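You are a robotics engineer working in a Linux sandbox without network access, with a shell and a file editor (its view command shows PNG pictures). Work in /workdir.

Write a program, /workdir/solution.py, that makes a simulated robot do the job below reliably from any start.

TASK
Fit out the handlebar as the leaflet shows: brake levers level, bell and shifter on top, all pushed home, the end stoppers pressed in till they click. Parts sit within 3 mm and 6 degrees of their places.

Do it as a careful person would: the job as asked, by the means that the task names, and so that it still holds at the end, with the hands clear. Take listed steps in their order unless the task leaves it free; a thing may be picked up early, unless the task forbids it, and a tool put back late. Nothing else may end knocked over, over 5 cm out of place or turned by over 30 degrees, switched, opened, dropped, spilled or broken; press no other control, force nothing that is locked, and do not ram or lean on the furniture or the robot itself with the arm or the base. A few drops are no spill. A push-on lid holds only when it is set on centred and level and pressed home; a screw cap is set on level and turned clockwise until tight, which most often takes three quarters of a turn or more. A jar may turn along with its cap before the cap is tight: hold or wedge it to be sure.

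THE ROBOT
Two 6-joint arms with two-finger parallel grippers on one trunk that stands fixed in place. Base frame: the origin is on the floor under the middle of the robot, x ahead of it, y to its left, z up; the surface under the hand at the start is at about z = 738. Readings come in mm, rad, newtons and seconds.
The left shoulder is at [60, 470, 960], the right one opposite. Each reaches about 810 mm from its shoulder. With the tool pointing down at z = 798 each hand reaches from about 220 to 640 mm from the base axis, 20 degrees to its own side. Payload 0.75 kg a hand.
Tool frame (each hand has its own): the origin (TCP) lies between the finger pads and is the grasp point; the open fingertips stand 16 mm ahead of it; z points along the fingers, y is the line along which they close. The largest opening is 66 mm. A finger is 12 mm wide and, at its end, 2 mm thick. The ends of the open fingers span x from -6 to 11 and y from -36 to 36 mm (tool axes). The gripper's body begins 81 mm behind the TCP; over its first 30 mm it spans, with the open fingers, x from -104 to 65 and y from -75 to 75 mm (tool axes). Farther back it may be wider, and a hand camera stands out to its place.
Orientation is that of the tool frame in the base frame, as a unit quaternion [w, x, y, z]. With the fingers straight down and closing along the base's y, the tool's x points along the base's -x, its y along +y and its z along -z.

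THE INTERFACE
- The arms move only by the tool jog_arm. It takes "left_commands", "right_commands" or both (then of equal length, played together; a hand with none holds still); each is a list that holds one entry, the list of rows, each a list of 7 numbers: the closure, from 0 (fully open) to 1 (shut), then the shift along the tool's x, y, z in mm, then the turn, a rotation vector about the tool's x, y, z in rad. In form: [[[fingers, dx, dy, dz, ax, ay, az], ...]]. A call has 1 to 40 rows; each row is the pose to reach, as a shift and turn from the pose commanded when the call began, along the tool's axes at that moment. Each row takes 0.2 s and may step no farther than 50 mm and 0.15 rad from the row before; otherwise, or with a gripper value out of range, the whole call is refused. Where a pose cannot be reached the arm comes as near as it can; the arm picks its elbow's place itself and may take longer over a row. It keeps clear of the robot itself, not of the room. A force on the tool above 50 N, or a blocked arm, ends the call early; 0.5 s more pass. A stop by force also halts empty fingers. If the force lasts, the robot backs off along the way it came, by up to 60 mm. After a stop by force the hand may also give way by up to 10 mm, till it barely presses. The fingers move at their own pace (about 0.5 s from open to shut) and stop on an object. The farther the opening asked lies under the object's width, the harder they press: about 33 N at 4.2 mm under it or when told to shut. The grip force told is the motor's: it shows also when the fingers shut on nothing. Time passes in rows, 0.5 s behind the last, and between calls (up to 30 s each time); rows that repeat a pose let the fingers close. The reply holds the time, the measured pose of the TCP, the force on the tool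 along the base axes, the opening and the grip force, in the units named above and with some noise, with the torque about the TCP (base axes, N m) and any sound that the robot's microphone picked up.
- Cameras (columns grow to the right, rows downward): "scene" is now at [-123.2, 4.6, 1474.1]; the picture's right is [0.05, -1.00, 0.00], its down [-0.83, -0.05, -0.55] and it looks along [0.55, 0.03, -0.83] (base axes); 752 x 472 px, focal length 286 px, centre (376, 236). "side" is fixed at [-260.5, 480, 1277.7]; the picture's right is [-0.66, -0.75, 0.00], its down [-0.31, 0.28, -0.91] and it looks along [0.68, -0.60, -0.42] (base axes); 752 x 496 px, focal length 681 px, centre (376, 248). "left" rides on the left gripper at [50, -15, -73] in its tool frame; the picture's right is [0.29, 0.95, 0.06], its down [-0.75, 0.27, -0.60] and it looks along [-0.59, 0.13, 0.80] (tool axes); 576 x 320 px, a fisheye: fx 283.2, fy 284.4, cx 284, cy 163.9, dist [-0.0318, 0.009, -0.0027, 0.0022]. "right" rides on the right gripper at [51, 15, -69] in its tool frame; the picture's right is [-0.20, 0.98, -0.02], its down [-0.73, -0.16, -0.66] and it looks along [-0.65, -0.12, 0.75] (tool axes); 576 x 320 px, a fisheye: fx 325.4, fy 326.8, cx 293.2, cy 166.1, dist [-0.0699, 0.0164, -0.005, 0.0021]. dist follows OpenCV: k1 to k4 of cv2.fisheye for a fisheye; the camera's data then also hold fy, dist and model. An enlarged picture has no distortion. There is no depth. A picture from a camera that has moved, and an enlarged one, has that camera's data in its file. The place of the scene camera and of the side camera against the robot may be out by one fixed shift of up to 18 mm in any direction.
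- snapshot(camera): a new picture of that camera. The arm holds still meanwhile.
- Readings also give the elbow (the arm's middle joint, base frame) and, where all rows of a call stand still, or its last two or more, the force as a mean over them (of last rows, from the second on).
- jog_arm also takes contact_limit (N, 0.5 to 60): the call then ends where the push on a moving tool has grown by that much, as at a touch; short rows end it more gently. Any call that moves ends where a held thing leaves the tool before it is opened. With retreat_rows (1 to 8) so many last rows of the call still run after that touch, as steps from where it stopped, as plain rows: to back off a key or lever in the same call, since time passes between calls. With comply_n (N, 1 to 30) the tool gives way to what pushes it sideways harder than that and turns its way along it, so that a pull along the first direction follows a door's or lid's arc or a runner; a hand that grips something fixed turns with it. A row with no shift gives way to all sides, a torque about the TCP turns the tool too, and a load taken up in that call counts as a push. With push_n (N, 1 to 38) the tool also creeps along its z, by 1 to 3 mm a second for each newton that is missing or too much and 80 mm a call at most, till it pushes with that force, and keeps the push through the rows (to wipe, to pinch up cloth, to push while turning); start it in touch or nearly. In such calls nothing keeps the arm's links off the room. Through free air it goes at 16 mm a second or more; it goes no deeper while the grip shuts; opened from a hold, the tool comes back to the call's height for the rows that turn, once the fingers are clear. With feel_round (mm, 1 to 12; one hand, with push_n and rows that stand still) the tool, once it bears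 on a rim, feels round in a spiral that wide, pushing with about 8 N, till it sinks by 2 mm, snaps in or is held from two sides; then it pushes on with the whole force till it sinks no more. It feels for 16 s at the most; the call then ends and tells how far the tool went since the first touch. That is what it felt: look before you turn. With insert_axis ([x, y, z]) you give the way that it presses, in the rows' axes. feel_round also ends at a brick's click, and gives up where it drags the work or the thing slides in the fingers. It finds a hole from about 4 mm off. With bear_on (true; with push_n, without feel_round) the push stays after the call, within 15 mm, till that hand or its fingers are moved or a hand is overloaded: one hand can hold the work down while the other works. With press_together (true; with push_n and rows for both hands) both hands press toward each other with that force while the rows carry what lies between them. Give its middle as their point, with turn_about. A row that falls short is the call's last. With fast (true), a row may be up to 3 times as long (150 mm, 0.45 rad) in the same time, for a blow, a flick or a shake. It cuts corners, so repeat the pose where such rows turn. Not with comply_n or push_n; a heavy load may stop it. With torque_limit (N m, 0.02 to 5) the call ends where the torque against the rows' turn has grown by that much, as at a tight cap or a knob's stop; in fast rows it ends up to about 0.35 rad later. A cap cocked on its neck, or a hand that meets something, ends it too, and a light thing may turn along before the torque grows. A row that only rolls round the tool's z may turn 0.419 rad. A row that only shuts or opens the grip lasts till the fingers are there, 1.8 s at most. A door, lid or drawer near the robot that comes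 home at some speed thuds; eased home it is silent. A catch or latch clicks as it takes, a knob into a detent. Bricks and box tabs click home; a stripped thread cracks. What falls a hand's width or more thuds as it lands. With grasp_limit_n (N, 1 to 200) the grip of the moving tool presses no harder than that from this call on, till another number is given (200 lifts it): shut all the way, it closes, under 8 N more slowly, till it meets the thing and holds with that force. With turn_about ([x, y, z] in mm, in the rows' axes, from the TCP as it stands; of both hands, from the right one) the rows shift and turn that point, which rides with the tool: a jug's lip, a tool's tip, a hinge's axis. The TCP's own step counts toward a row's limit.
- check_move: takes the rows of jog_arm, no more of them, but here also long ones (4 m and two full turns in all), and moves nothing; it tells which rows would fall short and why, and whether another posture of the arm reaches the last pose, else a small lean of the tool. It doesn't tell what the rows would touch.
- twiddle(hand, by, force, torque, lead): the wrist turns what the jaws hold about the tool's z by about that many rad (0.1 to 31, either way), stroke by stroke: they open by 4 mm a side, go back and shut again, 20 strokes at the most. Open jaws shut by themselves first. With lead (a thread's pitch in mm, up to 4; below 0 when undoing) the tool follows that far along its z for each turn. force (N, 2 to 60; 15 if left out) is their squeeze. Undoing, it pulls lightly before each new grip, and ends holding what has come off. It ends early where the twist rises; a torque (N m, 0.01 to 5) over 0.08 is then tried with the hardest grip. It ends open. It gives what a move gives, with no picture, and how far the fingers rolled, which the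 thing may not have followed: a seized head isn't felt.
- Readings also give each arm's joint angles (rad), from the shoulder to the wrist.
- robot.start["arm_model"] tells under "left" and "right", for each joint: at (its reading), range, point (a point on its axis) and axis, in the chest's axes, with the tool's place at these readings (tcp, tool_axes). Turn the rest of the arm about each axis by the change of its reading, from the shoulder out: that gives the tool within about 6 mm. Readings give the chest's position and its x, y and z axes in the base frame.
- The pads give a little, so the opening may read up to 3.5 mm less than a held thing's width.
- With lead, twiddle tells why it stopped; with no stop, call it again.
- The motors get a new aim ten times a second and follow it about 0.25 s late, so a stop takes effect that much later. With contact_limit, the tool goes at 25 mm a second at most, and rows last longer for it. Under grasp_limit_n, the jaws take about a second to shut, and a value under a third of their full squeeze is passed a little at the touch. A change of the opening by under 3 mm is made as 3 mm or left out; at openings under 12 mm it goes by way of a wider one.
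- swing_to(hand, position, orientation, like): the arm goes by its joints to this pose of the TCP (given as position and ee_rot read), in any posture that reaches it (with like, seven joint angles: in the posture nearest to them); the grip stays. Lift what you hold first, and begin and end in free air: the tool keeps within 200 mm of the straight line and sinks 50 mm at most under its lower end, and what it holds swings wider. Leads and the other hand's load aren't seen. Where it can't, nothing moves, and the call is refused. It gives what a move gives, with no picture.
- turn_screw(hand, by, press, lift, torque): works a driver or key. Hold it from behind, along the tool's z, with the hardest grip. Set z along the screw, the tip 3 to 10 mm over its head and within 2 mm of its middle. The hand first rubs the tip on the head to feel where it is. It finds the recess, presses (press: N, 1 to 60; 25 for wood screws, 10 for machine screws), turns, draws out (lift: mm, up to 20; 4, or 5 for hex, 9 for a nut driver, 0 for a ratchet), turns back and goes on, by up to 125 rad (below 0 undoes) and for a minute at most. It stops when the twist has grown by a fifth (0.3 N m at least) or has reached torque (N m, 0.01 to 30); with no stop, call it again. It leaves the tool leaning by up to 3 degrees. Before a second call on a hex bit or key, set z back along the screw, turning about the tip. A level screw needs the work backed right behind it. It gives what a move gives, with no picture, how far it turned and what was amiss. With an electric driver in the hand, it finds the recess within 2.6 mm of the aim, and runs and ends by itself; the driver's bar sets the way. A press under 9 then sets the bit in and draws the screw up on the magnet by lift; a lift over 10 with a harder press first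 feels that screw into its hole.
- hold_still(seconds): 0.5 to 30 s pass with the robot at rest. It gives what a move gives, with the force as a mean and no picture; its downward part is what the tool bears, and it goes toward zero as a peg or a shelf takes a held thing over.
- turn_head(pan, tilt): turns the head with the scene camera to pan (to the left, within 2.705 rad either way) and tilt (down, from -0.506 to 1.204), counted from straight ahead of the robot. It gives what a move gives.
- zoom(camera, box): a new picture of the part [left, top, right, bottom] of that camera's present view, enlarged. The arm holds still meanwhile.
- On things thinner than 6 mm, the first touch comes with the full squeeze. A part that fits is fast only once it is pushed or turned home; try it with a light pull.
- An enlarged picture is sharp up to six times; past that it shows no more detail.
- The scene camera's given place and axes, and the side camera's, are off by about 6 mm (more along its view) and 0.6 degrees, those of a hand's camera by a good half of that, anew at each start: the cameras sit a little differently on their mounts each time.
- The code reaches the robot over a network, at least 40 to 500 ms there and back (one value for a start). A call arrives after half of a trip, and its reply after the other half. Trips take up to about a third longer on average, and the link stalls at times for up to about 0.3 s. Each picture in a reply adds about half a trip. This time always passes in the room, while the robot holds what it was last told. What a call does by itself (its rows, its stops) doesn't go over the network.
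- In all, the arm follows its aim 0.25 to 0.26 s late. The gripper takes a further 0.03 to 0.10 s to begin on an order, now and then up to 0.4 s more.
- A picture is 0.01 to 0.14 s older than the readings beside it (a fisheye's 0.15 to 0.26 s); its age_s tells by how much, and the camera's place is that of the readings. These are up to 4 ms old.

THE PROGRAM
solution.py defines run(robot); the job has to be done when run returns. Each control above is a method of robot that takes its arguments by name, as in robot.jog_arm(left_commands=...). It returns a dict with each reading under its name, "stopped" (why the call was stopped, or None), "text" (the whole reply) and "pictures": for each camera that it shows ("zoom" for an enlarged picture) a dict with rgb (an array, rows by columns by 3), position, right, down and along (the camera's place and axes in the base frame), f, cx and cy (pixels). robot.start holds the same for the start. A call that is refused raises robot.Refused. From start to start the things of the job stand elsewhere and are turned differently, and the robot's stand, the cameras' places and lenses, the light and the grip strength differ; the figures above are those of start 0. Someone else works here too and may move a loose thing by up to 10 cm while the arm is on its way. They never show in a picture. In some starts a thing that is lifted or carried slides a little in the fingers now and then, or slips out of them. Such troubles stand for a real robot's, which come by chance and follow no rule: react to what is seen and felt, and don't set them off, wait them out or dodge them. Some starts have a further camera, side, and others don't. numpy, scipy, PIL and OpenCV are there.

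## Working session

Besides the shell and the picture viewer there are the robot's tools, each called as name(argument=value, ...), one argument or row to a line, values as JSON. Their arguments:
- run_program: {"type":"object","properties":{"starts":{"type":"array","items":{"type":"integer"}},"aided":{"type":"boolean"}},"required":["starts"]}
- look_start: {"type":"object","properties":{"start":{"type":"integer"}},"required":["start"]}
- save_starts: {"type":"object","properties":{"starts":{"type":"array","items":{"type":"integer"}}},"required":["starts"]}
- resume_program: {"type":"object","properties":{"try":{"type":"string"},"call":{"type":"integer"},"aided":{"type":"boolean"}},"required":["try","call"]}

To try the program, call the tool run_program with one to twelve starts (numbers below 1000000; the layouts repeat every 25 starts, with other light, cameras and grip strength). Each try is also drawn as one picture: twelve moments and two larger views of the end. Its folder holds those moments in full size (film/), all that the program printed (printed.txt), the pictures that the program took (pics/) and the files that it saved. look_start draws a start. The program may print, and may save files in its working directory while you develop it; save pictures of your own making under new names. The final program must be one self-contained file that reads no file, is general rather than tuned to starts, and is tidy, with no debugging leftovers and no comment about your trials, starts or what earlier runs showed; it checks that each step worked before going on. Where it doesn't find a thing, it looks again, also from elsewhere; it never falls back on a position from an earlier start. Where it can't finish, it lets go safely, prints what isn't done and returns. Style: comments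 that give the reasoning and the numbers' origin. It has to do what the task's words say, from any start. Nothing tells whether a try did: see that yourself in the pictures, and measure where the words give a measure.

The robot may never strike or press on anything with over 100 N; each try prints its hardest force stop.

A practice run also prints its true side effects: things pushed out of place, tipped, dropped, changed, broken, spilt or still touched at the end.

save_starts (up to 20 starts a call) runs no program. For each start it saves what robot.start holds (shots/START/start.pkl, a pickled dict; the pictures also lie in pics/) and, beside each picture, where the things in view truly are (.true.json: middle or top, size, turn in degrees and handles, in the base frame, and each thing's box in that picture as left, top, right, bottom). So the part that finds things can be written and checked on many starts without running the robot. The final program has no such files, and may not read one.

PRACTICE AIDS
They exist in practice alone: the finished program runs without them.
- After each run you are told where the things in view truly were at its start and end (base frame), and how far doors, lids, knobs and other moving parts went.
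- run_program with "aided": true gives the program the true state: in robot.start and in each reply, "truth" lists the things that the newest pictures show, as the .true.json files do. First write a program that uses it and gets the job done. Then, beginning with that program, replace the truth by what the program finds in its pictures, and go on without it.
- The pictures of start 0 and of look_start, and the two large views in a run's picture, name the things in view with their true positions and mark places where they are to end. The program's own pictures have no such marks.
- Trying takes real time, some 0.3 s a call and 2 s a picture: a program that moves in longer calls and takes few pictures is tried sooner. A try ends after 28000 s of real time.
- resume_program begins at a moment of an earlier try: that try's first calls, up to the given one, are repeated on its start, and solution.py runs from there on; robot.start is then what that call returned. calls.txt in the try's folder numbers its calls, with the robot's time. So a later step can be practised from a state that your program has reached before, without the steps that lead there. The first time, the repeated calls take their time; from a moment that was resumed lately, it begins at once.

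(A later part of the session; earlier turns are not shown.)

```bash
cd /workdir && ls && wc -l src/*.py dev/*.py && cat src/g_job.py
```

```text
__pycache__
dev
dev_old
ev.sh
jl.py
mk.sh
mont.py
ov.py
pics
runs
s.sh
shots
solution.py
src
start0
t.sh
tr.sh
v
    60 src/a_geom.py
   115 src/b_mesh.py
    89 src/c_kit.py
   195 src/d_fit.py
   308 src/e_arm.py
   156 src/f_part.py
   539 src/g_job.py
    28 dev/all.py
    12 dev/b1.py
    12 dev/b2.py
     8 dev/b3.py
    51 dev/base.py
    13 dev/bench.py
     8 dev/big.py
    48 dev/bundle.py
    14 dev/col.py
    11 dev/creep.py
    32 dev/e1.py
    38 dev/e2.py
    36 dev/e3.py
    21 dev/e4.py
     5 dev/ed.py
   107 dev/harness.py
    18 dev/kin.py
    14 dev/lib.py
    14 dev/load.py
    52 dev/models.py
     6 dev/ortho.py
    13 dev/p1.py
    20 dev/p2.py
    14 dev/p3.py
    15 dev/reach.py
    17 dev/s1.py
    12 dev/stat.py
    13 dev/t1.py
    21 dev/t2.py
    35 dev/t3.py
    36 dev/t4.py
     1 dev/t5.py
     6 dev/t6.py
    20 dev/t7.py
    12 dev/t8.py
     2 dev/t9.py
  2247 total


# ---------------------------------------------------------------- the job

LOOKOUT = shift(350, 420, 1080) @ leaning(0)    # base frame: high, and out of the head's sight of the board
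HIGH = 190                                      # fingertips this high over the board clear the fitted bar
IN_HAND = 21
FREE_SPOTS = [(-55, 30), (-55, 120), (-55, 250), (-55, -20), (-70, 205), (60, 190)]


class Job:
    def __init__(self, robot):
        self.robot = robot
        self.heard = Counter()
        self.arms = {1: Arm(robot, 'left', 1, self.heard), -1: Arm(robot, 'right', -1, self.heard)}
        self.parts = leaflet_order()
        self.rebuild()

    def rebuild(self):
        """Mounted parts count as a piece of the stand."""
        skins = stand_skins() + [apply(shift(z=-0.3) @ on_bar(part.side, part.home, roll(part.pose)), skin)
                                 for part in self.parts if part.mounted for skin in part.skins]
        self.stand, self.kit = Shape(skins), Shape(skins + [BOARD])

    def loose(self, arm, but):
        return [(part.shape, part.place(arm)) for part in self.parts if part is not but and not part.mounted]

    def screens(self, arm, but=None):
        """What may hide that part, or else the stand, from the hand's camera."""
        things = self.loose(arm, but) + ([(self.stand, np.eye(4))] if but else [])
        return arm.finger_screens() + [(shape, inv(arm.camera()) @ pose) for shape, pose in things]

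    def obstacles(self, arm, but):
        things = self.loose(arm, but) + [(self.stand, np.eye(4)), (CRADLES, arm.board())]
        return np.concatenate([apply(pose, shape.cloud) for shape, pose in things])

    # Looking.

    def survey(self):
        """Finds the kit with the head; gives a picture of it and the camera's pose in the kit."""
        self.withdraw()
        for pan, tilt, x in ((0, 0.87, 430), (0.15, 0.8, 530), (-0.15, 0.95, 330)):
            self.robot.turn_head(pan=pan, tilt=tilt)
            picture = self.robot.zoom(camera='scene', box=[176, 110, 576, 362])['pictures']['zoom']
            camera, view = picture_pose(picture), View(picture)
            guesses = [shift(x, y, z) @ turn(yaw * DEG * Z)
                       for y, z, yaw in product((-100, 100), (690, 715, 740), range(-27, 28, 3))]
            found = max((fit(view, self.kit, inv(camera) @ guess, scatter_of(20, (1, 1, 3)))
                         for guess in sweep(View(picture, 160 / picture['f']), camera, self.kit, guesses, 105)),
                        key=merit)
            if found.score > FAIR_FIT:
                return view, inv(found.pose)
        raise Trouble('the handlebar is not to be seen')

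    def calibrate(self):
        """Each hand looks at the kit from four postures, and so learns how its readings err."""
        view, camera = self.survey()
        kit = picture_pose(view.picture) @ scaled(inv(camera), 0.96)
        posts = (shift(-20, 300, 250) @ leaning(0), shift(-90, 110, 200) @ leaning(15, 0, 80),
                 shift(-60, 300, 150) @ leaning(40, -10), shift(-100, 250, 120) @ leaning(0))
        for arm in self.arms.values():
            arm.begin(frame(kit[:3, 3], rot(rotvec(kit) * Z)))
            seen = 0
            for post in 2 * posts:
                if seen < 4:
                    arm.travel(sided(post, arm.side))
                    view = arm.view(arm.hand()[:3, 3], 0.7)
                    seen += arm.learn_place(view, self.kit, self.screens(arm))
                    if seen in (2, 4):
                        arm.learn_bracket(view)
            self.park(arm)
            if seen < 4:
                raise Trouble(f'the {arm.name} hand does not see the handlebar')

    def look(self, arm, target, mm=0.7):
        """Takes a picture and finds in it the stand, which may have slid by about mm."""
        view = arm.view(target, 0.58)
        if not arm.learn_place(view, self.stand, self.screens(arm), (mm, 8)):
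            raise Trouble('the handlebar is not to be seen')
        return view

    def measure(self, arm, view, part, mm, degrees, prior=None, least=POOR_FIT):
        """Corrects a part's pose, which is unsure by mm and degrees, or thrice that if it has slid."""
        back, place = inv(arm.camera()), part.place(arm)
        scatter = scatter_of(mm, np.ones(3) * degrees * [1, 0.01 if part.round else 1, 1])
        near, far = (best_fit(view, part.shape, back @ (place if prior is None else prior), times ** 2 * scatter,
                              self.screens(arm, part)) for times in (1, 3))
        found = far if far.merit > 1.15 * abs(near.merit) else near
        if found.score < least:
            part.lost = not part.holder
            raise Trouble('it is not where it should be')
        part.pose = part.pose @ inv(back @ place) @ found.pose

    def inspect(self, part, spot, poses):
        """Looks for the part closely at that spot, and notes its pose if it is there."""
        for arm in (self.arms[part.side], self.arms[-part.side]):
            obstacles = self.obstacles(arm, part)
            for back, spin in product((55, 40, 20) if part.threaded else (10, 30, 50), (0, 90, 45)):
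                hand = frame(spot) @ sided(leaning(back, 0, spin), arm.side) @ shift(12, 0, -25)
                way = self.way_out(arm, hand, Grasp(None, 0, 0), obstacles, 1)
                if way:
                    arm.opening = WIDEST
                    arm.travel(*way[:0:-1])
                    found = recognise(arm.view(spot, 0.62), arm.camera(), part.shape, poses, 25,
                                      self.screens(arm, part))
                    place = arm.camera() @ found.pose
                    arm.travel(*way[2:])
                    self.park(arm)
                    if found.score > FAIR_FIT:
                        part.pose = place if part.threaded else inv(arm.board()) @ place
                    return found.score > FAIR_FIT
        return False

    def overviews(self):
        yield self.survey()
        for arm in self.arms.values():
            arm.travel(sided(shift(-60, 200, 260) @ leaning(15, -10), arm.side))
            view, camera = arm.view(apply(arm.hand(), 200 * Z), 0.9), arm.camera()
            self.park(arm)
            yield view, camera

    def find(self, part):
        """Seeks a part that has slipped out or been moved: on the bar, with the head, with each hand."""
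        arm = self.arms[part.side]
        last = part.middle(arm)
        # What falls from the bar thuds.
        if part.threaded and not self.heard['thud']:
            hung = [on_bar(part.side, abs(part.pose[1, 3]), back) for back in range(0, 1 if part.round else 360, 8)]
            if self.inspect(part, hung[0][:3, 3], hung) and abs(part.pose[1, 3]) > part.home - 2:
                part.pose = on_bar(part.side, abs(part.pose[1, 3]), roll(part.pose))
                return
        part.threaded = False
        for view, camera in self.overviews():
            spots = [spot for spot in blots(view, camera, self.obstacles(arm, part))
                     if -200 < spot[0] < 190 and abs(spot[1]) < 420]
            for x, y, _ in sorted(spots, key=lambda spot: length(spot - last))[:10]:
                poses = [part.grounded(attitude, x, y) for attitude in part.attitudes()]
                found = recognise(view, camera, part.shape, poses, 25, [(self.stand, inv(camera))])
                if found.score > POOR_FIT and self.inspect(part, np.array([x, y, 15]), poses):
                    return
        raise Trouble('it is not to be found')

    # Planning.

    def way_out(self, arm, hand, grasp, obstacles, first=0):
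        """A free way from that pose of the hand back along the fingers and up, or None.

        Under the bar it leads toward the robot before it rises. It is checked from pose number first on.
        """
        back = hand @ shift(z=-45)
        for x in (back[0, 3], min(back[0, 3], -20)):
            way = [hand, back] + [frame((x, back[1, 3], max(z, back[2, 3])), hand[:3, :3]) for z in (85, HIGH)]
            poses = [blend(a, b, share) for a, b in zip(way[first:], way[first + 1:]) for share in (0, 0.5)]
            if all(arm.ease(pose) > 0.05 and not arm.hits(pose, obstacles, grasp.width, grasp.opening)
                   for pose in poses):
                return way
        return None

    def reaches(self, arm, part, place, grasp, obstacles):
        """Whether the hand can get to this grasp of the part at that place, and away again."""
        hand = place @ grasp.pose
        return (hand[2, 2] < -0.45 and arm.ease(hand) > 0.05
                and not arm.hits(hand, apply(place, part.shape.cloud), grasp.width, grasp.opening)
                and self.way_out(arm, hand, grasp, obstacles))

    def plan(self, part):
        """Chooses the grasp to mount it by, and a round part's roll, that leave the joints most room."""
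        arm = self.arms[part.side]
        place, obstacles = part.place(arm), self.obstacles(arm, part)
        # Rolled, the fingers on the left collar would meet the bell's dome.
        backs = (0, 10, 20, -10, 30, 40, 50) if part.round and part.name != 'left collar' else (0,)
        stations = np.linspace(BAR_END + part.front + 20, part.home, 4)
        choices = []
        for grasp in part.grasps:
            eases = [min(arm.ease(on_bar(part.side, y, back) @ grasp.pose) for y in stations) for back in backs]
            for twin in part.twins:
                # A round part is best taken from straight above and from its outboard end.
                plain = (0.5 * (place @ twin)[1, 1] - 3 * (place @ twin @ grasp.pose)[2, 2]) * part.round
                choices.append((min(max(eases), arm.ease(place @ twin @ grasp.pose)) + plain,
                                twin, grasp, backs[np.argmax(eases)]))
        for ease, twin, grasp, back in sorted(choices, key=lambda choice: -choice[0]):
            if self.reaches(arm, part, place @ twin, grasp, obstacles):
                part.pose, part.grasp, part.back = part.pose @ twin, grasp, back
                return True
        return False

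    def places(self, part, grasp):
        """Yields where on the board a part held so might be set down, each with its cost.

        Best is its cradle. A part that cannot roll may also go to a free spot, and if it cannot be
        turned all the way upright, it is left to topple on from as far as the hand gets it.
        """
        for twin in part.twins:
            yield 0, part.cradle @ twin
        if not part.round:
            spots = [(x, part.side * y) for x, y in FREE_SPOTS]
            tilts = [leaning(0, out) @ inv(grasp.pose) for out in range(-56, 57, 8)]
            for tilt in sorted(tilts, key=lambda pose: -pose[2, 2])[:4]:
                for (x, y), yaw in product(spots, range(0, 360, 45)):
                    pose = shift(x, y) @ turn(yaw * DEG * Z) @ part.grounded(tilt, 0, 0)
                    yield 1 + 2 * np.arccos(np.clip(pose[2, 2], -1, 1)) + 0.3 * length(rotvec(pose)), pose

    def plan_place(self, arm, part, grasps):
        """The best of these grasps for laying the part right, and the place to lay it."""
        obstacles = self.obstacles(arm, part)
        nearest = cKDTree(obstacles)
        choices = [(cost + grasp.cost, grasp, pose) for grasp in grasps for cost, pose in self.places(part, grasp)]
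        for cost, grasp, pose in sorted(choices, key=lambda choice: choice[0]):
            place = shift(z=1) @ arm.board() @ pose
            if self.reaches(arm, part, place, grasp, obstacles) and (
                    cost < 1 or nearest.query(apply(place, part.shape.cloud[::9]))[0].min() > 8):
                return grasp, place
        return None, None

    # Handling.

    def park(self, arm):
        here = arm.hand()
        arm.travel(shift(z=max(0, HIGH - here[2, 3])) @ here, sided(shift(-30, 260, 200) @ leaning(5), arm.side))

    def approach(self, arm, part):
        """Brings the open hand before the part and looks at it."""
        way = self.way_out(arm, part.place(arm) @ part.grasp.pose, part.grasp, self.obstacles(arm, part))
        arm.opening = part.grasp.opening
        arm.travel(*way[:0:-1])
        self.see_lying(arm, part, *((3, 3) if part.sought or part.threaded else ((10, 18, 1.5), (2, 2, 9))))

    def see_lying(self, arm, part, mm, degrees):
        middle = part.place(arm)[:3, 3]
        view = self.look(arm, middle, 2) if part.threaded else arm.view(middle, 0.58)
        self.measure(arm, view, part, mm, degrees, least=POOR_FIT if part.sought else FAIR_FIT)

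    def take(self, arm, part):
        def hand(short):
            return part.place(arm) @ part.grasp.pose @ shift(z=-short)

        arm.move(hand(18), 8)
        self.see_lying(arm, part, 2, 2)
        arm.settle(hand(17), 2)
        arm.move(hand(0), 4, free=False)
        if arm.miss(hand(0)) > 1.3:
            arm.move(hand(0), free=False)
        if arm.miss(hand(0)) > 4:
            raise Trouble('something keeps the fingers from it')
        arm.fingers(0)
        self.heard.clear()
        part.pose, part.holder = inv(arm.hand()) @ part.place(arm), arm
        # The fingers draw it to their middle.
        part.pose = shift(y=(inv(part.grasp.pose) - part.pose)[1, 3]) @ part.pose
        if abs(arm.width + 2 - part.grasp.width * arm.errors[SIZE]) > 5:
            part.leave()
            part.lost = True
            raise Trouble('the fingers did not shut on it squarely')

    def lift(self, part):
        """Takes the held part off the bar or the board, and sees how it sits in the fingers."""
        arm = part.holder
        if part.threaded:
            run = BAR_END + part.front + 30 - part.along()
            arm.move(shift(y=part.side * run) @ arm.hand(), 5, free=False)
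            if part.along() < BAR_END + part.front:
                raise Trouble('it does not come off the bar')
            part.threaded = False
        else:
            arm.move(shift(z=45) @ arm.hand(), 9, free=False)
        self.check_hold(part)
        self.measure(arm, arm.view(part.place(arm)[:3, 3], 0.58), part, 2, 4)

    def rise(self, part, height):
        """The poses by which the held part gets up to that height, clear of the bar."""
        here = part.holder.hand()
        if abs(here[1, 3]) < BAR_END + 25 and here[0, 3] < 130:
            here = shift(min(0, -20 - here[0, 3])) @ here
        return here, shift(z=height - here[2, 3]) @ here

    def set_down(self, part):
        arm = part.holder
        grasp, place = self.plan_place(arm, part, [part.grasp])
        hand = (arm.board() @ part.cradle if place is None else place) @ inv(part.pose)
        arm.travel(*self.rise(part, HIGH), shift(z=HIGH - hand[2, 3]) @ hand, shift(z=30) @ hand)
        arm.move(shift(z=12) @ hand, 5)
        arm.move(hand, 2, free=False)
        part.leave()
        part.lost = True
        self.let_go(arm)
        self.park(arm)

    def lay_right(self, part):
        """Picks up a part that cannot be mounted as it lies, and lays it down better."""
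        for arm in (self.arms[part.side], self.arms[-part.side]):
            place, obstacles = part.place(arm), self.obstacles(arm, part)
            grasps = [grasp for grasp in part.handles if (part.threaded or abs((place @ grasp.pose)[2, 1]) < 0.35)
                      and self.reaches(arm, part, place, grasp, obstacles)]
            part.grasp, _ = self.plan_place(arm, part, grasps)
            if part.grasp:
                self.approach(arm, part)
                self.take(arm, part)
                self.lift(part)
                return self.set_down(part)
        raise Trouble('it lies where no hand can take it')

    def let_go(self, arm):
        """Opens a little, if the hand holds anything, and draws it back along the fingers."""
        if arm.opening == 0 and arm.width > 5:
            arm.fingers(min(arm.width + 14, WIDEST))
        arm.move(arm.hand() @ shift(z=-45), 9, free=False)

    # Mounting.

    def check_hold(self, part):
        if part.holder.width < 10:
            raise Trouble('it slipped out')

    def see_held(self, part, slid=0.7):
        arm = part.holder
        self.check_hold(part)
        self.measure(arm, self.look(arm, part.place(arm)[:3, 3], slid), part, 1.5, 3)

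    def see_threaded(self, part):
        """On the bar, only a held part's place along it and its turn are left to be seen."""
        arm = part.holder
        self.check_hold(part)
        view = self.look(arm, part.place(arm)[:3, 3])
        self.measure(arm, view, part, (0.4, 2, 0.4), (1.5, 2.5, 1.5), part.on_axis())
        off = (BAR - part.place(arm)[:3, 3]) * [1, 0, 1]
        if length(off) > 3:
            raise Trouble('it has missed the bar')
        part.pose = inv(arm.hand()) @ frame(off) @ part.place(arm)
        if part.topped and arm.ease(part.hand_for(part.home)) < 0.7 * arm.ease(part.seat() @ part.grasp.pose):
            # It has pivoted so far that the elbow would run straight; the bar will pivot it back.
            part.pose = frame(axes=inv(part.pose @ part.grasp.pose)[:3, :3]) @ part.pose

    def offer(self, part):
        """Sets the part on the bar's end. The camera sees both, so its own errors drop out."""
        arm, mouth = part.holder, BAR_END + part.front
        arm.travel(*self.rise(part, 140), shift(-90, 0, 15) @ part.hand_for(mouth + 45), part.hand_for(mouth + 30))
        self.see_held(part, 3)
        arm.move(part.hand_for(mouth + 10), 4)
        self.see_held(part)
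        arm.move(part.hand_for(mouth + 3), 2)
        arm.settle(part.hand_for(mouth + 3), 1.2)
        part.threaded = True
        self.slide(part, mouth - 9, 1.5, self.see_held)

    def wiggle(self, part, radius):
        """Circles the part about the bar's axis while it bears lightly on whatever stops it."""
        arm, ahead = part.holder, part.hand_for(part.along() - 6)
        turns = np.arange(1, 25) / 8
        offsets = [rot(2 * np.pi * t * Y) @ (radius * min(t / 1.5, 1, 2 * (3 - t)) * X) for t in turns]
        arm.play([arm.solve(frame(offset) @ ahead) for offset in offsets], free=False)

    def slide(self, part, y, stride, see):
        for radius in (0, 1.3, 2, 3):
            if radius:
                self.wiggle(part, radius)
            part.holder.move(part.hand_for(y), stride, free=False)
            see(part)
            if part.along() < y + 5:
                return
        raise Trouble('it sticks')

    def thread(self, part):
        """Leads the part along the bar to 5 mm short of its place."""
        for advance in (15, 35, 45, 45, 45):
            if part.along() > part.home + 14:
                self.slide(part, max(part.along() - advance, part.home + 5), 4, self.see_threaded)

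    def hold_bar(self, arm):
        """The stand is loose and slides from about 14 N on, so the other hand holds the bar."""
        hand = max((on_bar(arm.side, 200, back) @ sided(leaning(0, 10), arm.side) for back in (10, 20, 0, 30, 40)),
                   key=arm.ease)
        arm.opening = 50
        arm.travel(hand @ shift(z=-75), hand @ shift(z=-30))
        self.look(arm, BAR + arm.side * 150 * Y, 3)
        arm.move(hand @ shift(z=14), 6)
        arm.settle(hand @ shift(z=14), 1.5)
        arm.fingers(0)
        if arm.width < 12:
            raise Trouble('the other hand missed the bar')

    def press(self, arm, way, forces, enough, lean=ORIGIN):
        """Presses ever harder along the bar, against the other hand, till a snap or enough(force)."""
        helper, snaps = self.arms[-arm.side], self.heard['snap']
        start, hold = arm.hand(), helper.hand()
        for newtons in forces:
            if newtons > 6:
                helper.bear(hold, -(newtons - 4) * way)
            arm.bear(shift(y=(arm.hand() - start)[1, 3]) @ start, newtons * way + max(newtons - 9, 0) * lean)
            # No part is pressed over more than 15 mm; a hand that goes farther has slid off.
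            if self.heard['snap'] > snaps or max(arm.miss(start), helper.miss(hold)) > 20 or enough(newtons):
                break
        for easing in range(newtons - 8, 0, -10):
            arm.bear(arm.hand(), easing * way)
            helper.bear(helper.hand(), -max(easing - 4, 0) * way)
        for each in (arm, helper)[:1 + (newtons > 6)]:
            each.bear(each.hand(), 0 * way)

    def press_held(self, part, forces):
        """Presses the held part inward, but stops when it turns or slides in the fingers; tells if it slid."""
        def slid():
            return part.along() - part.side * arm.hand()[1, 3] > ahead + 2.5

        def strays(newtons):
            if newtons > 6:
                self.see_threaded(part)
            return part.askew() > 3.5 or slid()

        arm = part.holder
        ahead = part.along() - part.side * arm.hand()[1, 3]
        self.press(arm, -part.side * Y, forces, strays, 1.5 * (part.kind == 'lever') * rot(40 * DEG * Y) @ -Z)
        return slid()

    def latch(self, part):
        """Presses a lever, the bell or the shifter over its detent, which locks whatever roll it has."""
        arm = part.holder
        for first in (5, 8, 8, 8):
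            # The roll is set on a run inward, which leaves each joint's friction taken up that way.
            for _ in range(2):
                if part.askew() > 1.8 and not self.heard['snap']:
                    arm.move(part.hand_for(part.home + 16), 4, free=False)
                    arm.move(part.hand_for(part.home + 4), 3, free=False)
                    self.see_threaded(part)
            slid = not self.heard['snap'] and self.press_held(part, (2, *range(first, 34, 3)))
            if self.heard['snap']:
                self.see_threaded(part)
                if part.askew() < 4.5:
                    return
                self.press(arm, part.side * Y, range(5, 30, 3), lambda _: part.along() > part.home + 3)
                self.heard.clear()
            elif slid:
                raise Trouble('it slides in the fingers')
        raise Trouble('it does not latch level')

    def press_stopper(self, arm, part):
        """Fingers round the head would meet the grip, so the shut hand presses on it from outside."""
        # Leaning out by 19 degrees, the fingers' inner edge is upright, 5 mm from their middle.
        hand = max((on_bar(part.side, abs(part.pose[1, 3]) + 9.7 + 5, back) @ shift(z=-8)
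                    @ sided(leaning(0, 19), part.side) for back in (0, 10, 20, 30, 40)), key=arm.ease)
        arm.opening = 0
        arm.travel(shift(0, 16 * part.side, 35) @ hand, shift(y=14 * part.side) @ hand)
        arm.move(shift(y=2 * part.side) @ hand, 3, free=False)
        self.press(arm, -part.side * Y, (3, *range(5, 36, 3)), lambda _: False)
        arm.move(shift(y=12 * part.side) @ arm.hand(), 6)
        self.let_go(arm)
        if not self.heard['snap']:
            raise Trouble('it does not click')

    def see_seated(self, arm, part):
        view = self.look(arm, part.pose[:3, 3], 2)
        self.measure(arm, view, part, (0.4, 2.5, 0.4), (1, 2.5, 1))

    def mount(self, part):
        arm, helper = self.arms[part.side], self.arms[-part.side]
        self.approach(arm, part)
        if not self.plan(part):
            raise Trouble('it cannot be taken as it lies')
        if part.latches:
            self.hold_bar(helper)
        self.take(arm, part)
        if not part.threaded:
            self.lift(part)
            self.offer(part)
        self.thread(part)
        if part.kind == 'stopper':
            self.press_held(part, range(2, IN_HAND, 3))
            if part.along() > part.home + 5:
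                raise Trouble('it sticks')
        elif part.latches:
            self.latch(part)
        else:
            self.press(arm, -part.side * Y, (3, 5, 6, 6), lambda newtons: newtons > 3 and part.along() < part.home + 1)
        part.leave()
        self.let_go(arm)
        self.see_seated(arm, part)
        if part.kind == 'stopper' and not self.heard['snap']:
            self.press_stopper(arm, part)
            arm.fingers(WIDEST)
            part.pose = part.seat()
            self.see_seated(arm, part)
        if abs(abs(part.pose[1, 3]) - part.home) > 2.2:
            raise Trouble('it is not home')
        part.mounted = True
        self.rebuild()
        if part.latches:
            self.let_go(helper)
            self.park(helper)
        self.park(arm)

    def clear(self, part):
        """After a trouble: lays down what is held, and takes both hands away."""
        arm = part.holder
        if arm:
            with suppress(Trouble):
                self.check_hold(part)
                if part.threaded:
                    self.lift(part)
                self.set_down(part)
        if part.holder:
            part.leave()
            part.lost = True
        for arm in self.arms.values():
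            with suppress(Trouble):
                if arm.hand()[2, 3] < HIGH - 20:
                    self.let_go(arm)
                    self.park(arm)
        self.withdraw()

    def withdraw(self):
        for side, arm in self.arms.items():
            arm.swing(sided(LOOKOUT, side))

    def fit_out(self, part):
        for attempt in range(10):
            if part.lost:
                self.find(part)
                part.lost, part.sought = False, True
            try:
                if self.plan(part):
                    return self.mount(part)
                self.lay_right(part)
            except Trouble as trouble:
                print(f'{part.name}: {trouble}; trying again')
                self.clear(part)
                if attempt % 3 == 2:
                    self.calibrate()
        raise Trouble('it failed too often')


def run(robot):
    job = Job(robot)
    try:
        job.calibrate()
        for part in job.parts:
            job.fit_out(part)
        job.withdraw()
    except Trouble as trouble:
        print(f'Stopped: {trouble}.')
    missing = [part.name for part in job.parts if not part.mounted]
    print('Not mounted: ' + ', '.join(missing) + '.' if missing else 'The handlebar is fitted out.')
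```

```bash
cd /workdir && cat src/e_arm.py src/f_part.py
```

```text
# -------------------------------------------------------------------- arms

JOINTS = [0, 1, 3, 4, 5, 6]             # the readings' third joint is a dummy
JOINT_AXES = (Z, Y, Y, Z, Y, Z)
FINGERTIPS = shift(1.9, 0, 16)          # the point between the fingers' ends, from the TCP
WIDEST = 66.0
# What stands between an arm's readings and the hand's true place in the kit. REST is whatever
# the others leave unexplained, about half a millimetre; it holds only near where it was seen.
ZEROS, SAG, MOUNT, KIT, SLID, REST, SIZE = (*(slice(k, k + 6) for k in range(0, 36, 6)), 36)
STATES = SIZE + 1
REST_SCATTER = scatter_of(0.5, 0.2)
STIFFNESS = np.array([155, 265, 227, 72, 80, 15]) * 1e3


class Trouble(Exception):
    """A step that did not work."""


def picture_pose(picture):
    axes = np.transpose([picture['right'], picture['down'], picture['along']])
    return frame(picture['position'], Rotation.from_matrix(axes).as_matrix())


def scaled(pose, factor):
    return frame(pose[:3, 3] * factor, pose[:3, :3])


def blend(first, second, share):
    turned = first[:3, :3] @ rot(share * rotvec(inv(first) @ second))
    return frame(first[:3, 3] + share * (second[:3, 3] - first[:3, 3]), turned)


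class Arm:
    """One arm, steered by where its fingertips truly are in the kit's frame.

    Two things are learnt as it works: from its camera, how the true pose differs from the
    readings; from the readings, how far each joint stays behind its command.
    """

    def __init__(self, robot, name, side, heard):
        self.robot, self.name, self.side = robot, name, side
        start = robot.start
        model = start['arm_model'][name]
        points = np.array(model['point'] + [model['tcp']])[[1, 3, 5, 7]]
        self.shoulder = points[0] + start['chest position']
        self.links = length(np.diff(points, axis=0))
        self.heard = heard
        self.read(start)
        self.aim, self.opening = self.q, WIDEST
        senses = np.sign(np.sum(self.chain(self.q)[1][3:].T * np.array(model['axis'])[JOINTS], 1))
        travel = np.array(model['range'])[JOINTS].T - np.array(model['at'])[JOINTS]
        self.low, self.high = np.sort(self.q + senses * travel, axis=0)
        self.lens = start['pictures'][name]
        self.bracket = inv(self.reading) @ picture_pose(self.lens)
        self.begin(np.eye(4))

    def begin(self, kit):
        """Forgets all it has learnt, and starts from a rough pose of the kit in the base frame."""
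        self.kit = kit
        self.errors = np.zeros(STATES)
        self.errors[SAG], self.errors[SIZE] = [0, 0, 0.003, 0.004, 0, 0], 0.96
        self.doubt = np.diag(np.r_[0.015, 0.015, 0.02, 0.05, 0.04, 0.06, 0, 0.0015, 0.002, 0.004, 0.006, 0,
                                   3.5, 3.5, 3.5, 0.007, 0.007, 0.007, 18, 18, 18, 0.004, 0.004, 0.015,
                                   np.zeros(6), np.sqrt(np.diag(REST_SCATTER)), 0.03] ** 2)
        # A joint comes to rest droop plus or minus play (rad) short of its command.
        self.lags = np.array([[0, -25, -6, 0, 0, 0], [3, 20, 5, 4, 4, 5.5]]).T / 1e3
        self.lag_doubt = np.array([np.diag([0.005, 0.25 * play]) ** 2 for play in self.lags[:, 1]])

    # Kinematics. Joint angles count from an arm that points straight up.

    def chain(self, q):
        """The TCP's pose in the base frame, and its Jacobian."""
        pose, places, axes = frame(self.shoulder), [], []
        upper, fore, hand = self.links
        for angle, axis, link in zip(q, JOINT_AXES, (0, upper, fore, 0, hand, 0)):
            places.append(pose[:3, 3])
            axes.append(pose[:3, :3] @ axis)
            pose = pose @ turn(angle * axis) @ shift(z=link)
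        return pose, np.c_[np.cross(axes, pose[:3, 3] - places), axes].T

    def angles(self, pose):
        """The joint angles for a pose of the TCP; beyond its reach the elbow is straight."""
        upper, fore, hand = self.links
        wrist = apply(pose, -hand * Z) - self.shoulder
        bend = np.arccos(np.clip((wrist @ wrist - upper ** 2 - fore ** 2) / (2 * upper * fore), -1, 1))
        lean = np.arccos(unit(wrist)[2]) - np.arctan2(fore * np.sin(bend), upper + fore * np.cos(bend))
        heading = np.arctan2(wrist[1], wrist[0])
        rest = rot(-(lean + bend) * Y) @ rot(-heading * Z) @ pose[:3, :3]
        return np.array([heading, lean, bend, np.arctan2(rest[1, 2], rest[0, 2]),
                         np.arccos(np.clip(rest[2, 2], -1, 1)), np.arctan2(rest[2, 1], -rest[2, 0])])

    def bending(self, q, errors):
        """True less read angles: wrong zeros, and sag by the lever of the hand's weight."""
        pose, jacobian = self.chain(q)
        levers = (jacobian[:3].T + np.cross(jacobian[3:].T, -130 * pose[:3, 2]))[:, 2] / -100
        return errors[ZEROS] + errors[SAG] * levers

    def place(self, on_tool, q, errors):
        tool = self.chain(q + self.bending(q, errors))[0] @ step(errors[REST])
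        return step(errors[SLID]) @ scaled(inv(self.kit @ step(errors[KIT])) @ tool @ on_tool, 1 / errors[SIZE])

    def board(self):
        return step(self.errors[SLID])

    def hand(self, q=None):
        return self.place(FINGERTIPS, self.q if q is None else q, self.errors)

    def camera(self, errors=None):
        errors = self.errors if errors is None else errors
        return self.place(self.bracket @ step(errors[MOUNT]), self.q, errors)

    def solve(self, hand):
        """The readings at which the hand truly has this pose."""
        tips = self.kit @ step(self.errors[KIT]) @ scaled(inv(self.board()) @ hand, self.errors[SIZE])
        q = self.angles(tips @ inv(step(self.errors[REST]) @ FINGERTIPS))
        return q - self.bending(q, self.errors)

    def ease(self, hand):
        """1 for a pose well clear of joint stops and of a straight elbow or wrist, 0 at any of them."""
        q = self.solve(hand)
        return min(1, q[2] / 0.9, q[4] / 0.5, min((q - self.low).min(), (self.high - q).min()) / 0.15)

    def hits(self, hand, points, width, opening):
        """Whether the hand meets the ground or any of these points, as it shuts from opening to width."""
        tool = scaled(hand, self.errors[SIZE]) @ inv(FINGERTIPS)
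        corners = apply(tool, [(x, way * (y + opening / 2), z) for z, *xs, _, y in HAND for x in xs for way in (1, -1)])
        if (corners[:, 2] < ground(corners)).any():
            return True
        x, y, z = apply(inv(tool), points * self.errors[SIZE]).T
        x0, x1, y0, y1 = (np.interp(z, HAND[:, 0], bounds) for bounds in HAND.T[1:])
        return ((z < HAND[-1, 0]) & (x > x0) & (x < x1) & (abs(y) > y0 + width / 2) & (abs(y) < y1 + opening / 2)).any()

    # Moving.

    def read(self, reply):
        w, *xyz = reply[self.name + '_ee_rot']
        self.reading = frame(reply[self.name + '_position'], Rotation.from_quat([*xyz, w]).as_matrix())
        self.q = self.angles(self.reading)
        self.width = reply[self.name + '_grip_width']
        self.reply = reply

    def ask(self, control, **arguments):
        try:
            reply = getattr(self.robot, control)(**arguments)
        except self.robot.Refused as refusal:
            raise Trouble(f'the robot refused: {refusal}') from refusal
        for sounds in re.findall(r'heard:(.*)', reply['text']):
            self.heard.update(re.findall(r'snap|thud', sounds.replace('click', 'snap')))
        return reply

    def follow(self, reply):
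        before = self.reading
        self.read(reply)
        moved = unstep(inv(before) @ self.reading)
        fading = np.ones(STATES)
        fading[REST] = kept = np.exp(-length(moved[:3]) / 150 - length(moved[3:]) / 0.6)
        self.errors *= fading
        self.doubt *= np.outer(fading, fading)
        self.doubt[REST, REST] += (1 - kept ** 2) * REST_SCATTER

    def swing(self, pose):
        """Goes through free air to a pose of the TCP in the base frame, which also resets the command."""
        x, y, z, w = Rotation.from_matrix(pose[:3, :3]).as_quat().tolist()
        self.follow(self.ask('swing_to', hand=self.name, position=pose[:3, 3].tolist(), orientation=[w, x, y, z]))
        self.aim = self.angles(pose)

    def lag_terms(self, q, ways):
        """The shoulder's droop and friction grow with the reach; the other joints' stay."""
        load = np.ones(6)
        load[1] = length((self.chain(q)[0][:3, 3] - self.shoulder)[:2]) / 500
        return np.c_[load, load * np.clip(ways / 0.001, -1, 1)]

    def send(self, aims, **options):
        """Plays joint commands as rows."""
        fine = [self.aim]
        for aim in aims:
            last = fine[-1]
            hop = unstep(inv(self.chain(last)[0]) @ self.chain(aim)[0])
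            count = 1 + int(max(length(hop[:3]) / 44, length(hop[3:]) / 0.13, abs(aim - last).max() / 0.2))
            fine += list(np.linspace(last, aim, count + 1)[1:])
        for first in range(1, len(fine), 40):
            batch = fine[first:first + 40]
            moves = [inv(self.chain(self.aim)[0]) @ self.chain(aim)[0] for aim in batch]
            rows = [np.r_[1 - self.opening / WIDEST, move[:3, 3], rotvec(move)].tolist() for move in moves]
            self.follow(self.ask('jog_arm', **{self.name + '_commands': [rows]}, **options))
            self.aim = batch[-1]
            if self.reply['stopped']:
                # Till the next swing, the command is known only roughly.
                self.aim = self.q + self.lag(self.q, self.aim - self.q)
                raise Trouble(self.reply['stopped'])

    def lag(self, q, ways):
        return np.sum(self.lag_terms(q, ways) * self.lags, 1)

    def play(self, path, free=True):
        """Leads the joints through a list of postures, each command ahead by that joint's lag.

        In free air the miss at the end corrects the lags.
        """
        aims, last = [], self.q
        for q in path:
            terms, lag = self.lag_terms(q, q - last), self.lag(q, q - last)
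            aims += [q + lag] if aims else [last + lag, q + lag]
            last = q
        self.send(aims + 2 * aims[-1:])
        if (free or self.miss(self.hand(last)) < 3.5) and self.ease(self.hand(last)) > 0.25:
            for joint in np.flatnonzero(abs(terms[:, 1]) >= terms[:, 0]):
                doubt = self.lag_doubt[joint] + np.diag([0.0012, 0.0002]) ** 2
                gain = doubt @ terms[joint] / (terms[joint] @ doubt @ terms[joint] + 0.0025 ** 2)
                self.lags[joint] += gain * np.clip(last[joint] - self.q[joint], -0.02, 0.02)
                self.lag_doubt[joint] = doubt - np.outer(gain, terms[joint] @ doubt)

    def bear(self, hand, force):
        """Presses with a force (N) at a pose, by winding the joints' springs up past their friction."""
        q = self.solve(hand)
        ways = self.solve(frame(unit(force)) @ hand) - q
        slopes = self.chain(q)[1][:3]
        aim = q + self.lag(q, ways) + slopes.T @ unit(slopes @ ways) * length(force) / STIFFNESS
        self.send([*np.linspace(self.aim, aim, 4)[1:], aim, aim])

    def line(self, start, goal, stride):
        hop = unstep(inv(start) @ goal)
        count = 1 + int(max(length(hop[:3]) / stride, length(hop[3:]) / 0.1))
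        return [self.solve(blend(start, goal, (k + 1) / count)) for k in range(count)]

    def move(self, goal, stride=15, **how):
        self.play(self.line(self.hand(), goal, stride), **how)

    def travel(self, *goals):
        """Long moves: the fingertips go straight, and the wrist turns joint by joint, never flipping."""
        path, start = [self.q], self.hand()
        for goal in goals:
            first, last = path[-1], self.solve(goal)
            count = 1 + int(max(length((goal - start)[:3, 3]) / 35, abs(last - first).max() / 0.1))
            for share in np.arange(1, count + 1) / count:
                turned = self.hand(first + share * (last - first))[:3, :3]
                path.append(self.solve(frame(blend(start, goal, share)[:3, 3], turned)))
            start = goal
        self.play(path[1:])

    def miss(self, goal):
        return length((self.hand() - goal)[:3, 3])

    def settle(self, goal, within=0.7, **how):
        for _ in range(4):
            if self.miss(goal) > within:
                self.move(goal, **how)

    def fingers(self, opening, **options):
        self.opening = opening
        self.send([self.aim] * 3, **options)

    # Seeing.

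    def finger_screens(self):
        """The fingers and their poses in the camera's frame, shrunk or grown to the kit's measure."""
        tool = np.diag([1 / self.errors[SIZE]] * 3 + [1]) @ inv(self.bracket @ step(self.errors[MOUNT]))
        return [(finger, tool @ shift(y=way * self.width / 2)) for way, finger in FINGERS.items()]

    def view(self, target, angle):
        """A picture that reaches angle (rad) to all sides of a point in the kit."""
        x, y, z = apply(inv(self.camera()), target)
        bent = self.lens['f'] * np.arctan2(np.hypot(x, y), z) / max(np.hypot(x, y), 1e-6)
        size = np.array(self.lens['rgb'].shape[1::-1])
        half = np.minimum(self.lens['f'] * angle, size / 2)
        middle = np.clip([self.lens['cx'] + bent * x, self.lens['cy'] + bent * y], half, size - half)
        box = np.r_[middle - half, middle + half].round().tolist()
        return View(self.ask('zoom', camera=self.name, box=box)['pictures']['zoom'])

    def learn(self, view, shape, expected, screens=(), slides=(0,)):
        """Fits a shape whose pose in the camera is expected(errors), and corrects the errors by it.

        slides are ever larger guesses (mm) at how far the stand has slid, tried till one fits well.
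        """
        def slopes(errors):
            back = inv(expected(errors))
            return np.transpose([unstep(back @ expected(errors + nudge)) * 1e4 for nudge in np.eye(STATES) / 1e4])

        slope, floor, best = slopes(self.errors), scatter_of(0.05, 0.02), POOR_FIT
        for mm in slides:
            widened = self.doubt.copy()
            widened[SLID, SLID] += scatter_of((mm, mm, 0), (0, 0, mm / 4))
            trial = best_fit(view, shape, expected(self.errors), slope @ widened @ slope.T + floor, screens)
            if trial.score > best:
                found, doubt, best = trial, widened, trial.score + 0.04
            if best > GOOD_FIT:
                break
        if best == POOR_FIT:
            return False
        change = np.zeros(STATES)
        for _ in range(3):
            gain = doubt @ slope.T @ inv(slope @ doubt @ slope.T + floor)
            change = gain @ (unstep(inv(expected(self.errors + change)) @ found.pose) + slope @ change)
            remains = np.eye(STATES) - gain @ slope
            slope = slopes(self.errors + change)
        self.errors += change
        self.doubt = remains @ doubt @ remains.T + gain @ (found.scatter + floor) @ gain.T
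        return True

    def learn_place(self, view, shape, screens, slides=(0,)):
        return self.learn(view, shape, lambda errors: inv(self.camera(errors)), screens, slides)

    def learn_bracket(self, view):
        """The open fingers in the picture tell how the camera truly sits on the hand."""
        tip = [skin[1:] + self.width / 2 * Y for skin in finger_skins(FINGER_TIP)]
        return self.learn(view, Shape(tip + mirrored(tip)), lambda errors: inv(self.bracket @ step(errors[MOUNT])))


# ------------------------------------------------------------------- parts

SLANT = 26


def sided(pose, side):
    """A pose on the left half, or its mirror image for side -1."""
    mirror = np.diag([1, side, 1, 1])
    return mirror @ pose @ mirror


def leaning(back, out=0.0, spin=0.0):
    """A left hand that points down with its camera outboard, spun, then leant outboard and back."""
    down = frame(axes=np.transpose([Y, X, -Z]))
    return turn(-back * DEG * Y) @ turn(-out * DEG * X) @ turn(spin * DEG * Z) @ down


def on_bar(side, y, back=0.0):
    return frame(BAR + side * y * Y) @ turn(-back * DEG * Y)


def roll(pose):
    """By how many degrees a pose is rolled back about the bar."""
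    return np.arctan2(pose[2, 0], pose[0, 0]) / DEG


class Grasp:
    """The hand's pose in a part's frame, the width of what it pinches, and how far it opens before."""

    def __init__(self, pose, width, opening, cost=0.0):
        self.pose, self.width, self.opening, self.cost = pose, width, opening, cost


class Part:
    """A part of the kit. Its pose is in the board's frame, in the hand's or, on the bar, in the stand's.

    front is how far it reaches inward from its origin, home the origin's final place along the bar.
    With the grasps it can be mounted; the handles serve only to lay it right.
    """

    def __init__(self, kind, side, skins, cradle, front, home, grasps, handles):
        self.kind, self.side, self.front, self.home = kind, side, front, home
        self.name = f"{'left' if side > 0 else 'right'} {kind}"
        self.skins = skins if side > 0 else mirrored(skins)
        self.shape = Shape(self.skins)
        self.centre = self.shape.cloud.mean(0)
        self.pose = self.cradle = sided(cradle, side)
        self.grasps, self.handles = ([Grasp(sided(g.pose, side), g.width, g.opening, g.cost) for g in some]
                                     for some in (grasps, handles))
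        self.round = kind in ('collar', 'grip', 'stopper')
        self.topped = kind in ('bell', 'shifter')
        self.latches = kind not in ('collar', 'grip')
        # The turns that leave it looking the same.
        self.twins = [turn(spin * DEG * Y) @ turn(flip * np.pi * Z)
                      for spin in range(0, 360 if self.round else 1, 10) for flip in range(2 - self.latches)]
        self.holder = self.grasp = None
        self.threaded = self.mounted = self.lost = self.sought = False
        self.back = 0

    def place(self, arm):
        """The pose in the stand's frame, as far as that arm knows it."""
        if self.holder:
            return self.holder.hand() @ self.pose
        return self.pose if self.threaded else arm.board() @ self.pose

    def middle(self, arm):
        return apply(self.place(arm), self.centre)

    def leave(self):
        """Notes that the hand no longer holds it."""
        arm = self.holder
        self.pose = self.on_axis() if self.threaded else inv(arm.board()) @ self.place(arm)
        self.holder = None

    def seat(self):
        return on_bar(self.side, self.home)

    def hand_for(self, y):
        """Where the hand has to be for the held part to sit on the bar at y."""
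        return on_bar(self.side, y, self.back) @ inv(self.pose)

    def along(self):
        return self.side * self.place(self.holder)[1, 3]

    def on_axis(self):
        """The held part's pose once the bar has drawn it onto its axis.

        Pinched off the axis, it pivots between the fingers; within some 6 mm of it, it just shifts.
        """
        place, pinch = self.place(self.holder), self.holder.hand()[:3, 3]
        was, now = (pinch - place[:3, 3]) * [1, 0, 1], (pinch - BAR) * [1, 0, 1]
        pivot = 0 if self.round else np.cross(now, was)[1] / (was @ now + 6 ** 2)
        return on_bar(self.side, self.along(), roll(place) + pivot / DEG)

    def askew(self):
        return 0 if self.round else abs(roll(self.on_axis() if self.holder else self.pose))

    def grounded(self, pose, x, y):
        """That pose, shifted so that the part's middle is over x, y and its lowest point on the ground."""
        middle = apply(pose, self.centre)
        lowest = apply(pose, self.shape.points)[:, 2].min()
        return shift(x - middle[0], y - middle[1], ground(np.array([x, y])) - lowest) @ pose

    def attitudes(self):
        """All ways in which it may lie or lean: a lever face up or down, other parts anyhow."""
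        if self.kind == 'lever':
            tilts = [turn(pitch * DEG * Y) @ turn((face + cant) * DEG * X)
                     for face, cant, pitch in product((0, 180), (-16, 0, 16), (-5, 12, 28))]
        else:
            tilts = [turn(cant * X) @ turn(spin * Y) for cant in np.radians(np.linspace(-90, 90, 9))
                     for spin in np.linspace(0, 2 * np.pi, 1 if self.round else 1 + int(14 * np.cos(cant)), False)]
        return [turn(yaw * DEG * Z) @ tilt
                for tilt in tilts for yaw in range(0, 360, 8 if self.shape.radius > 55 else 20)]


def leaflet_order():
    def across(y, depth, opening, *leans):
        """Across a ring, with the fingertips depth past its axis."""
        return [Grasp(shift(y=y) @ leaning(back, out) @ shift(z=depth), 32, opening) for back, out in leans]

    def cornerwise(*outs):
        """From edge to edge of a lever's ring, so that the outboard finger pushes it at a slant.

        Squarely across, the fingers would push by friction alone, and slide at about 11 N.
        """
        return [Grasp(shift(y=1.5) @ leaning(50, 0, SLANT) @ turn(-out * DEG * Y) @ shift(z=4), 35.5, 42)
                for out in outs]

    def over_top(height, width, opening):
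        """On the dome or dial, closing along the bar, so that a finger pushes it and not friction."""
        return [Grasp(shift(z=height) @ turn(-spin * DEG * Z) @ leaning(back, 0, 90) @ shift(z=7), width, opening)
                for spin, back in ((0, 30), (0, 40), (15, 40), (15, 48), (15, 55))]

    def all_round(body, width, stride=15):
        """From every side across a body that is round about its z; deep grasps hold better."""
        return [Grasp(body @ turn(spin * DEG * Z) @ turn(lean * DEG * Y) @ shift(z=depth), width, width + 12, cost)
                for spin in range(0, 360, stride) for lean in np.arange(0, 360, 7.5)
                for depth, cost in ((6, 0), (2.5, 0.25))]

    hoop = turn(np.pi / 2 * X)
    lever = (lever_skins(), frame((-36.7, 165.6, 30.3), rot(np.radians([18.5, 22.5, 0]))), 9, 94.2,
             cornerwise(0, 10, -8, 20),
             all_round(hoop, 32) + all_round(shift(23), 19, 180))
    bell = (bell_skins(), shift(-45, 70, 21.7), 8, 111.2, over_top(26.5, 45, 62),
            all_round(shift(z=24), 45) + all_round(hoop, 32))
    shifter = (shifter_skins(), shift(-45, 70, 21.7), 8, 111.2, over_top(27.5, 34.5, 50),
               all_round(shift(z=26), 34.5) + all_round(hoop, 32))
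    collar = ([ring(9.85)], shift(-120, 120, 26.6), 5, 124.7, across(8, 8, 46, (0, 31)), all_round(hoop, 32))
    grip = (grip_skins(), shift(-120, 225, 26.6), 54, 183.3, across(-10, 8, 48, (0, 10), (0, 0)), all_round(hoop, 32))
    stopper = (stopper_skins(), shift(-120, 49, 26.5), 18, 238.1, across(8, 7, 46, (0, 25)),
               all_round(shift(y=3.5) @ hoop, 32))
    return [Part(kind, side, *figures) for kind, figures, sides in (
        ('lever', lever, (1, -1)), ('bell', bell, (1,)), ('shifter', shifter, (-1,)),
        ('collar', collar, (1, -1)), ('grip', grip, (1, -1)), ('stopper', stopper, (1, -1))) for side in sides]
```

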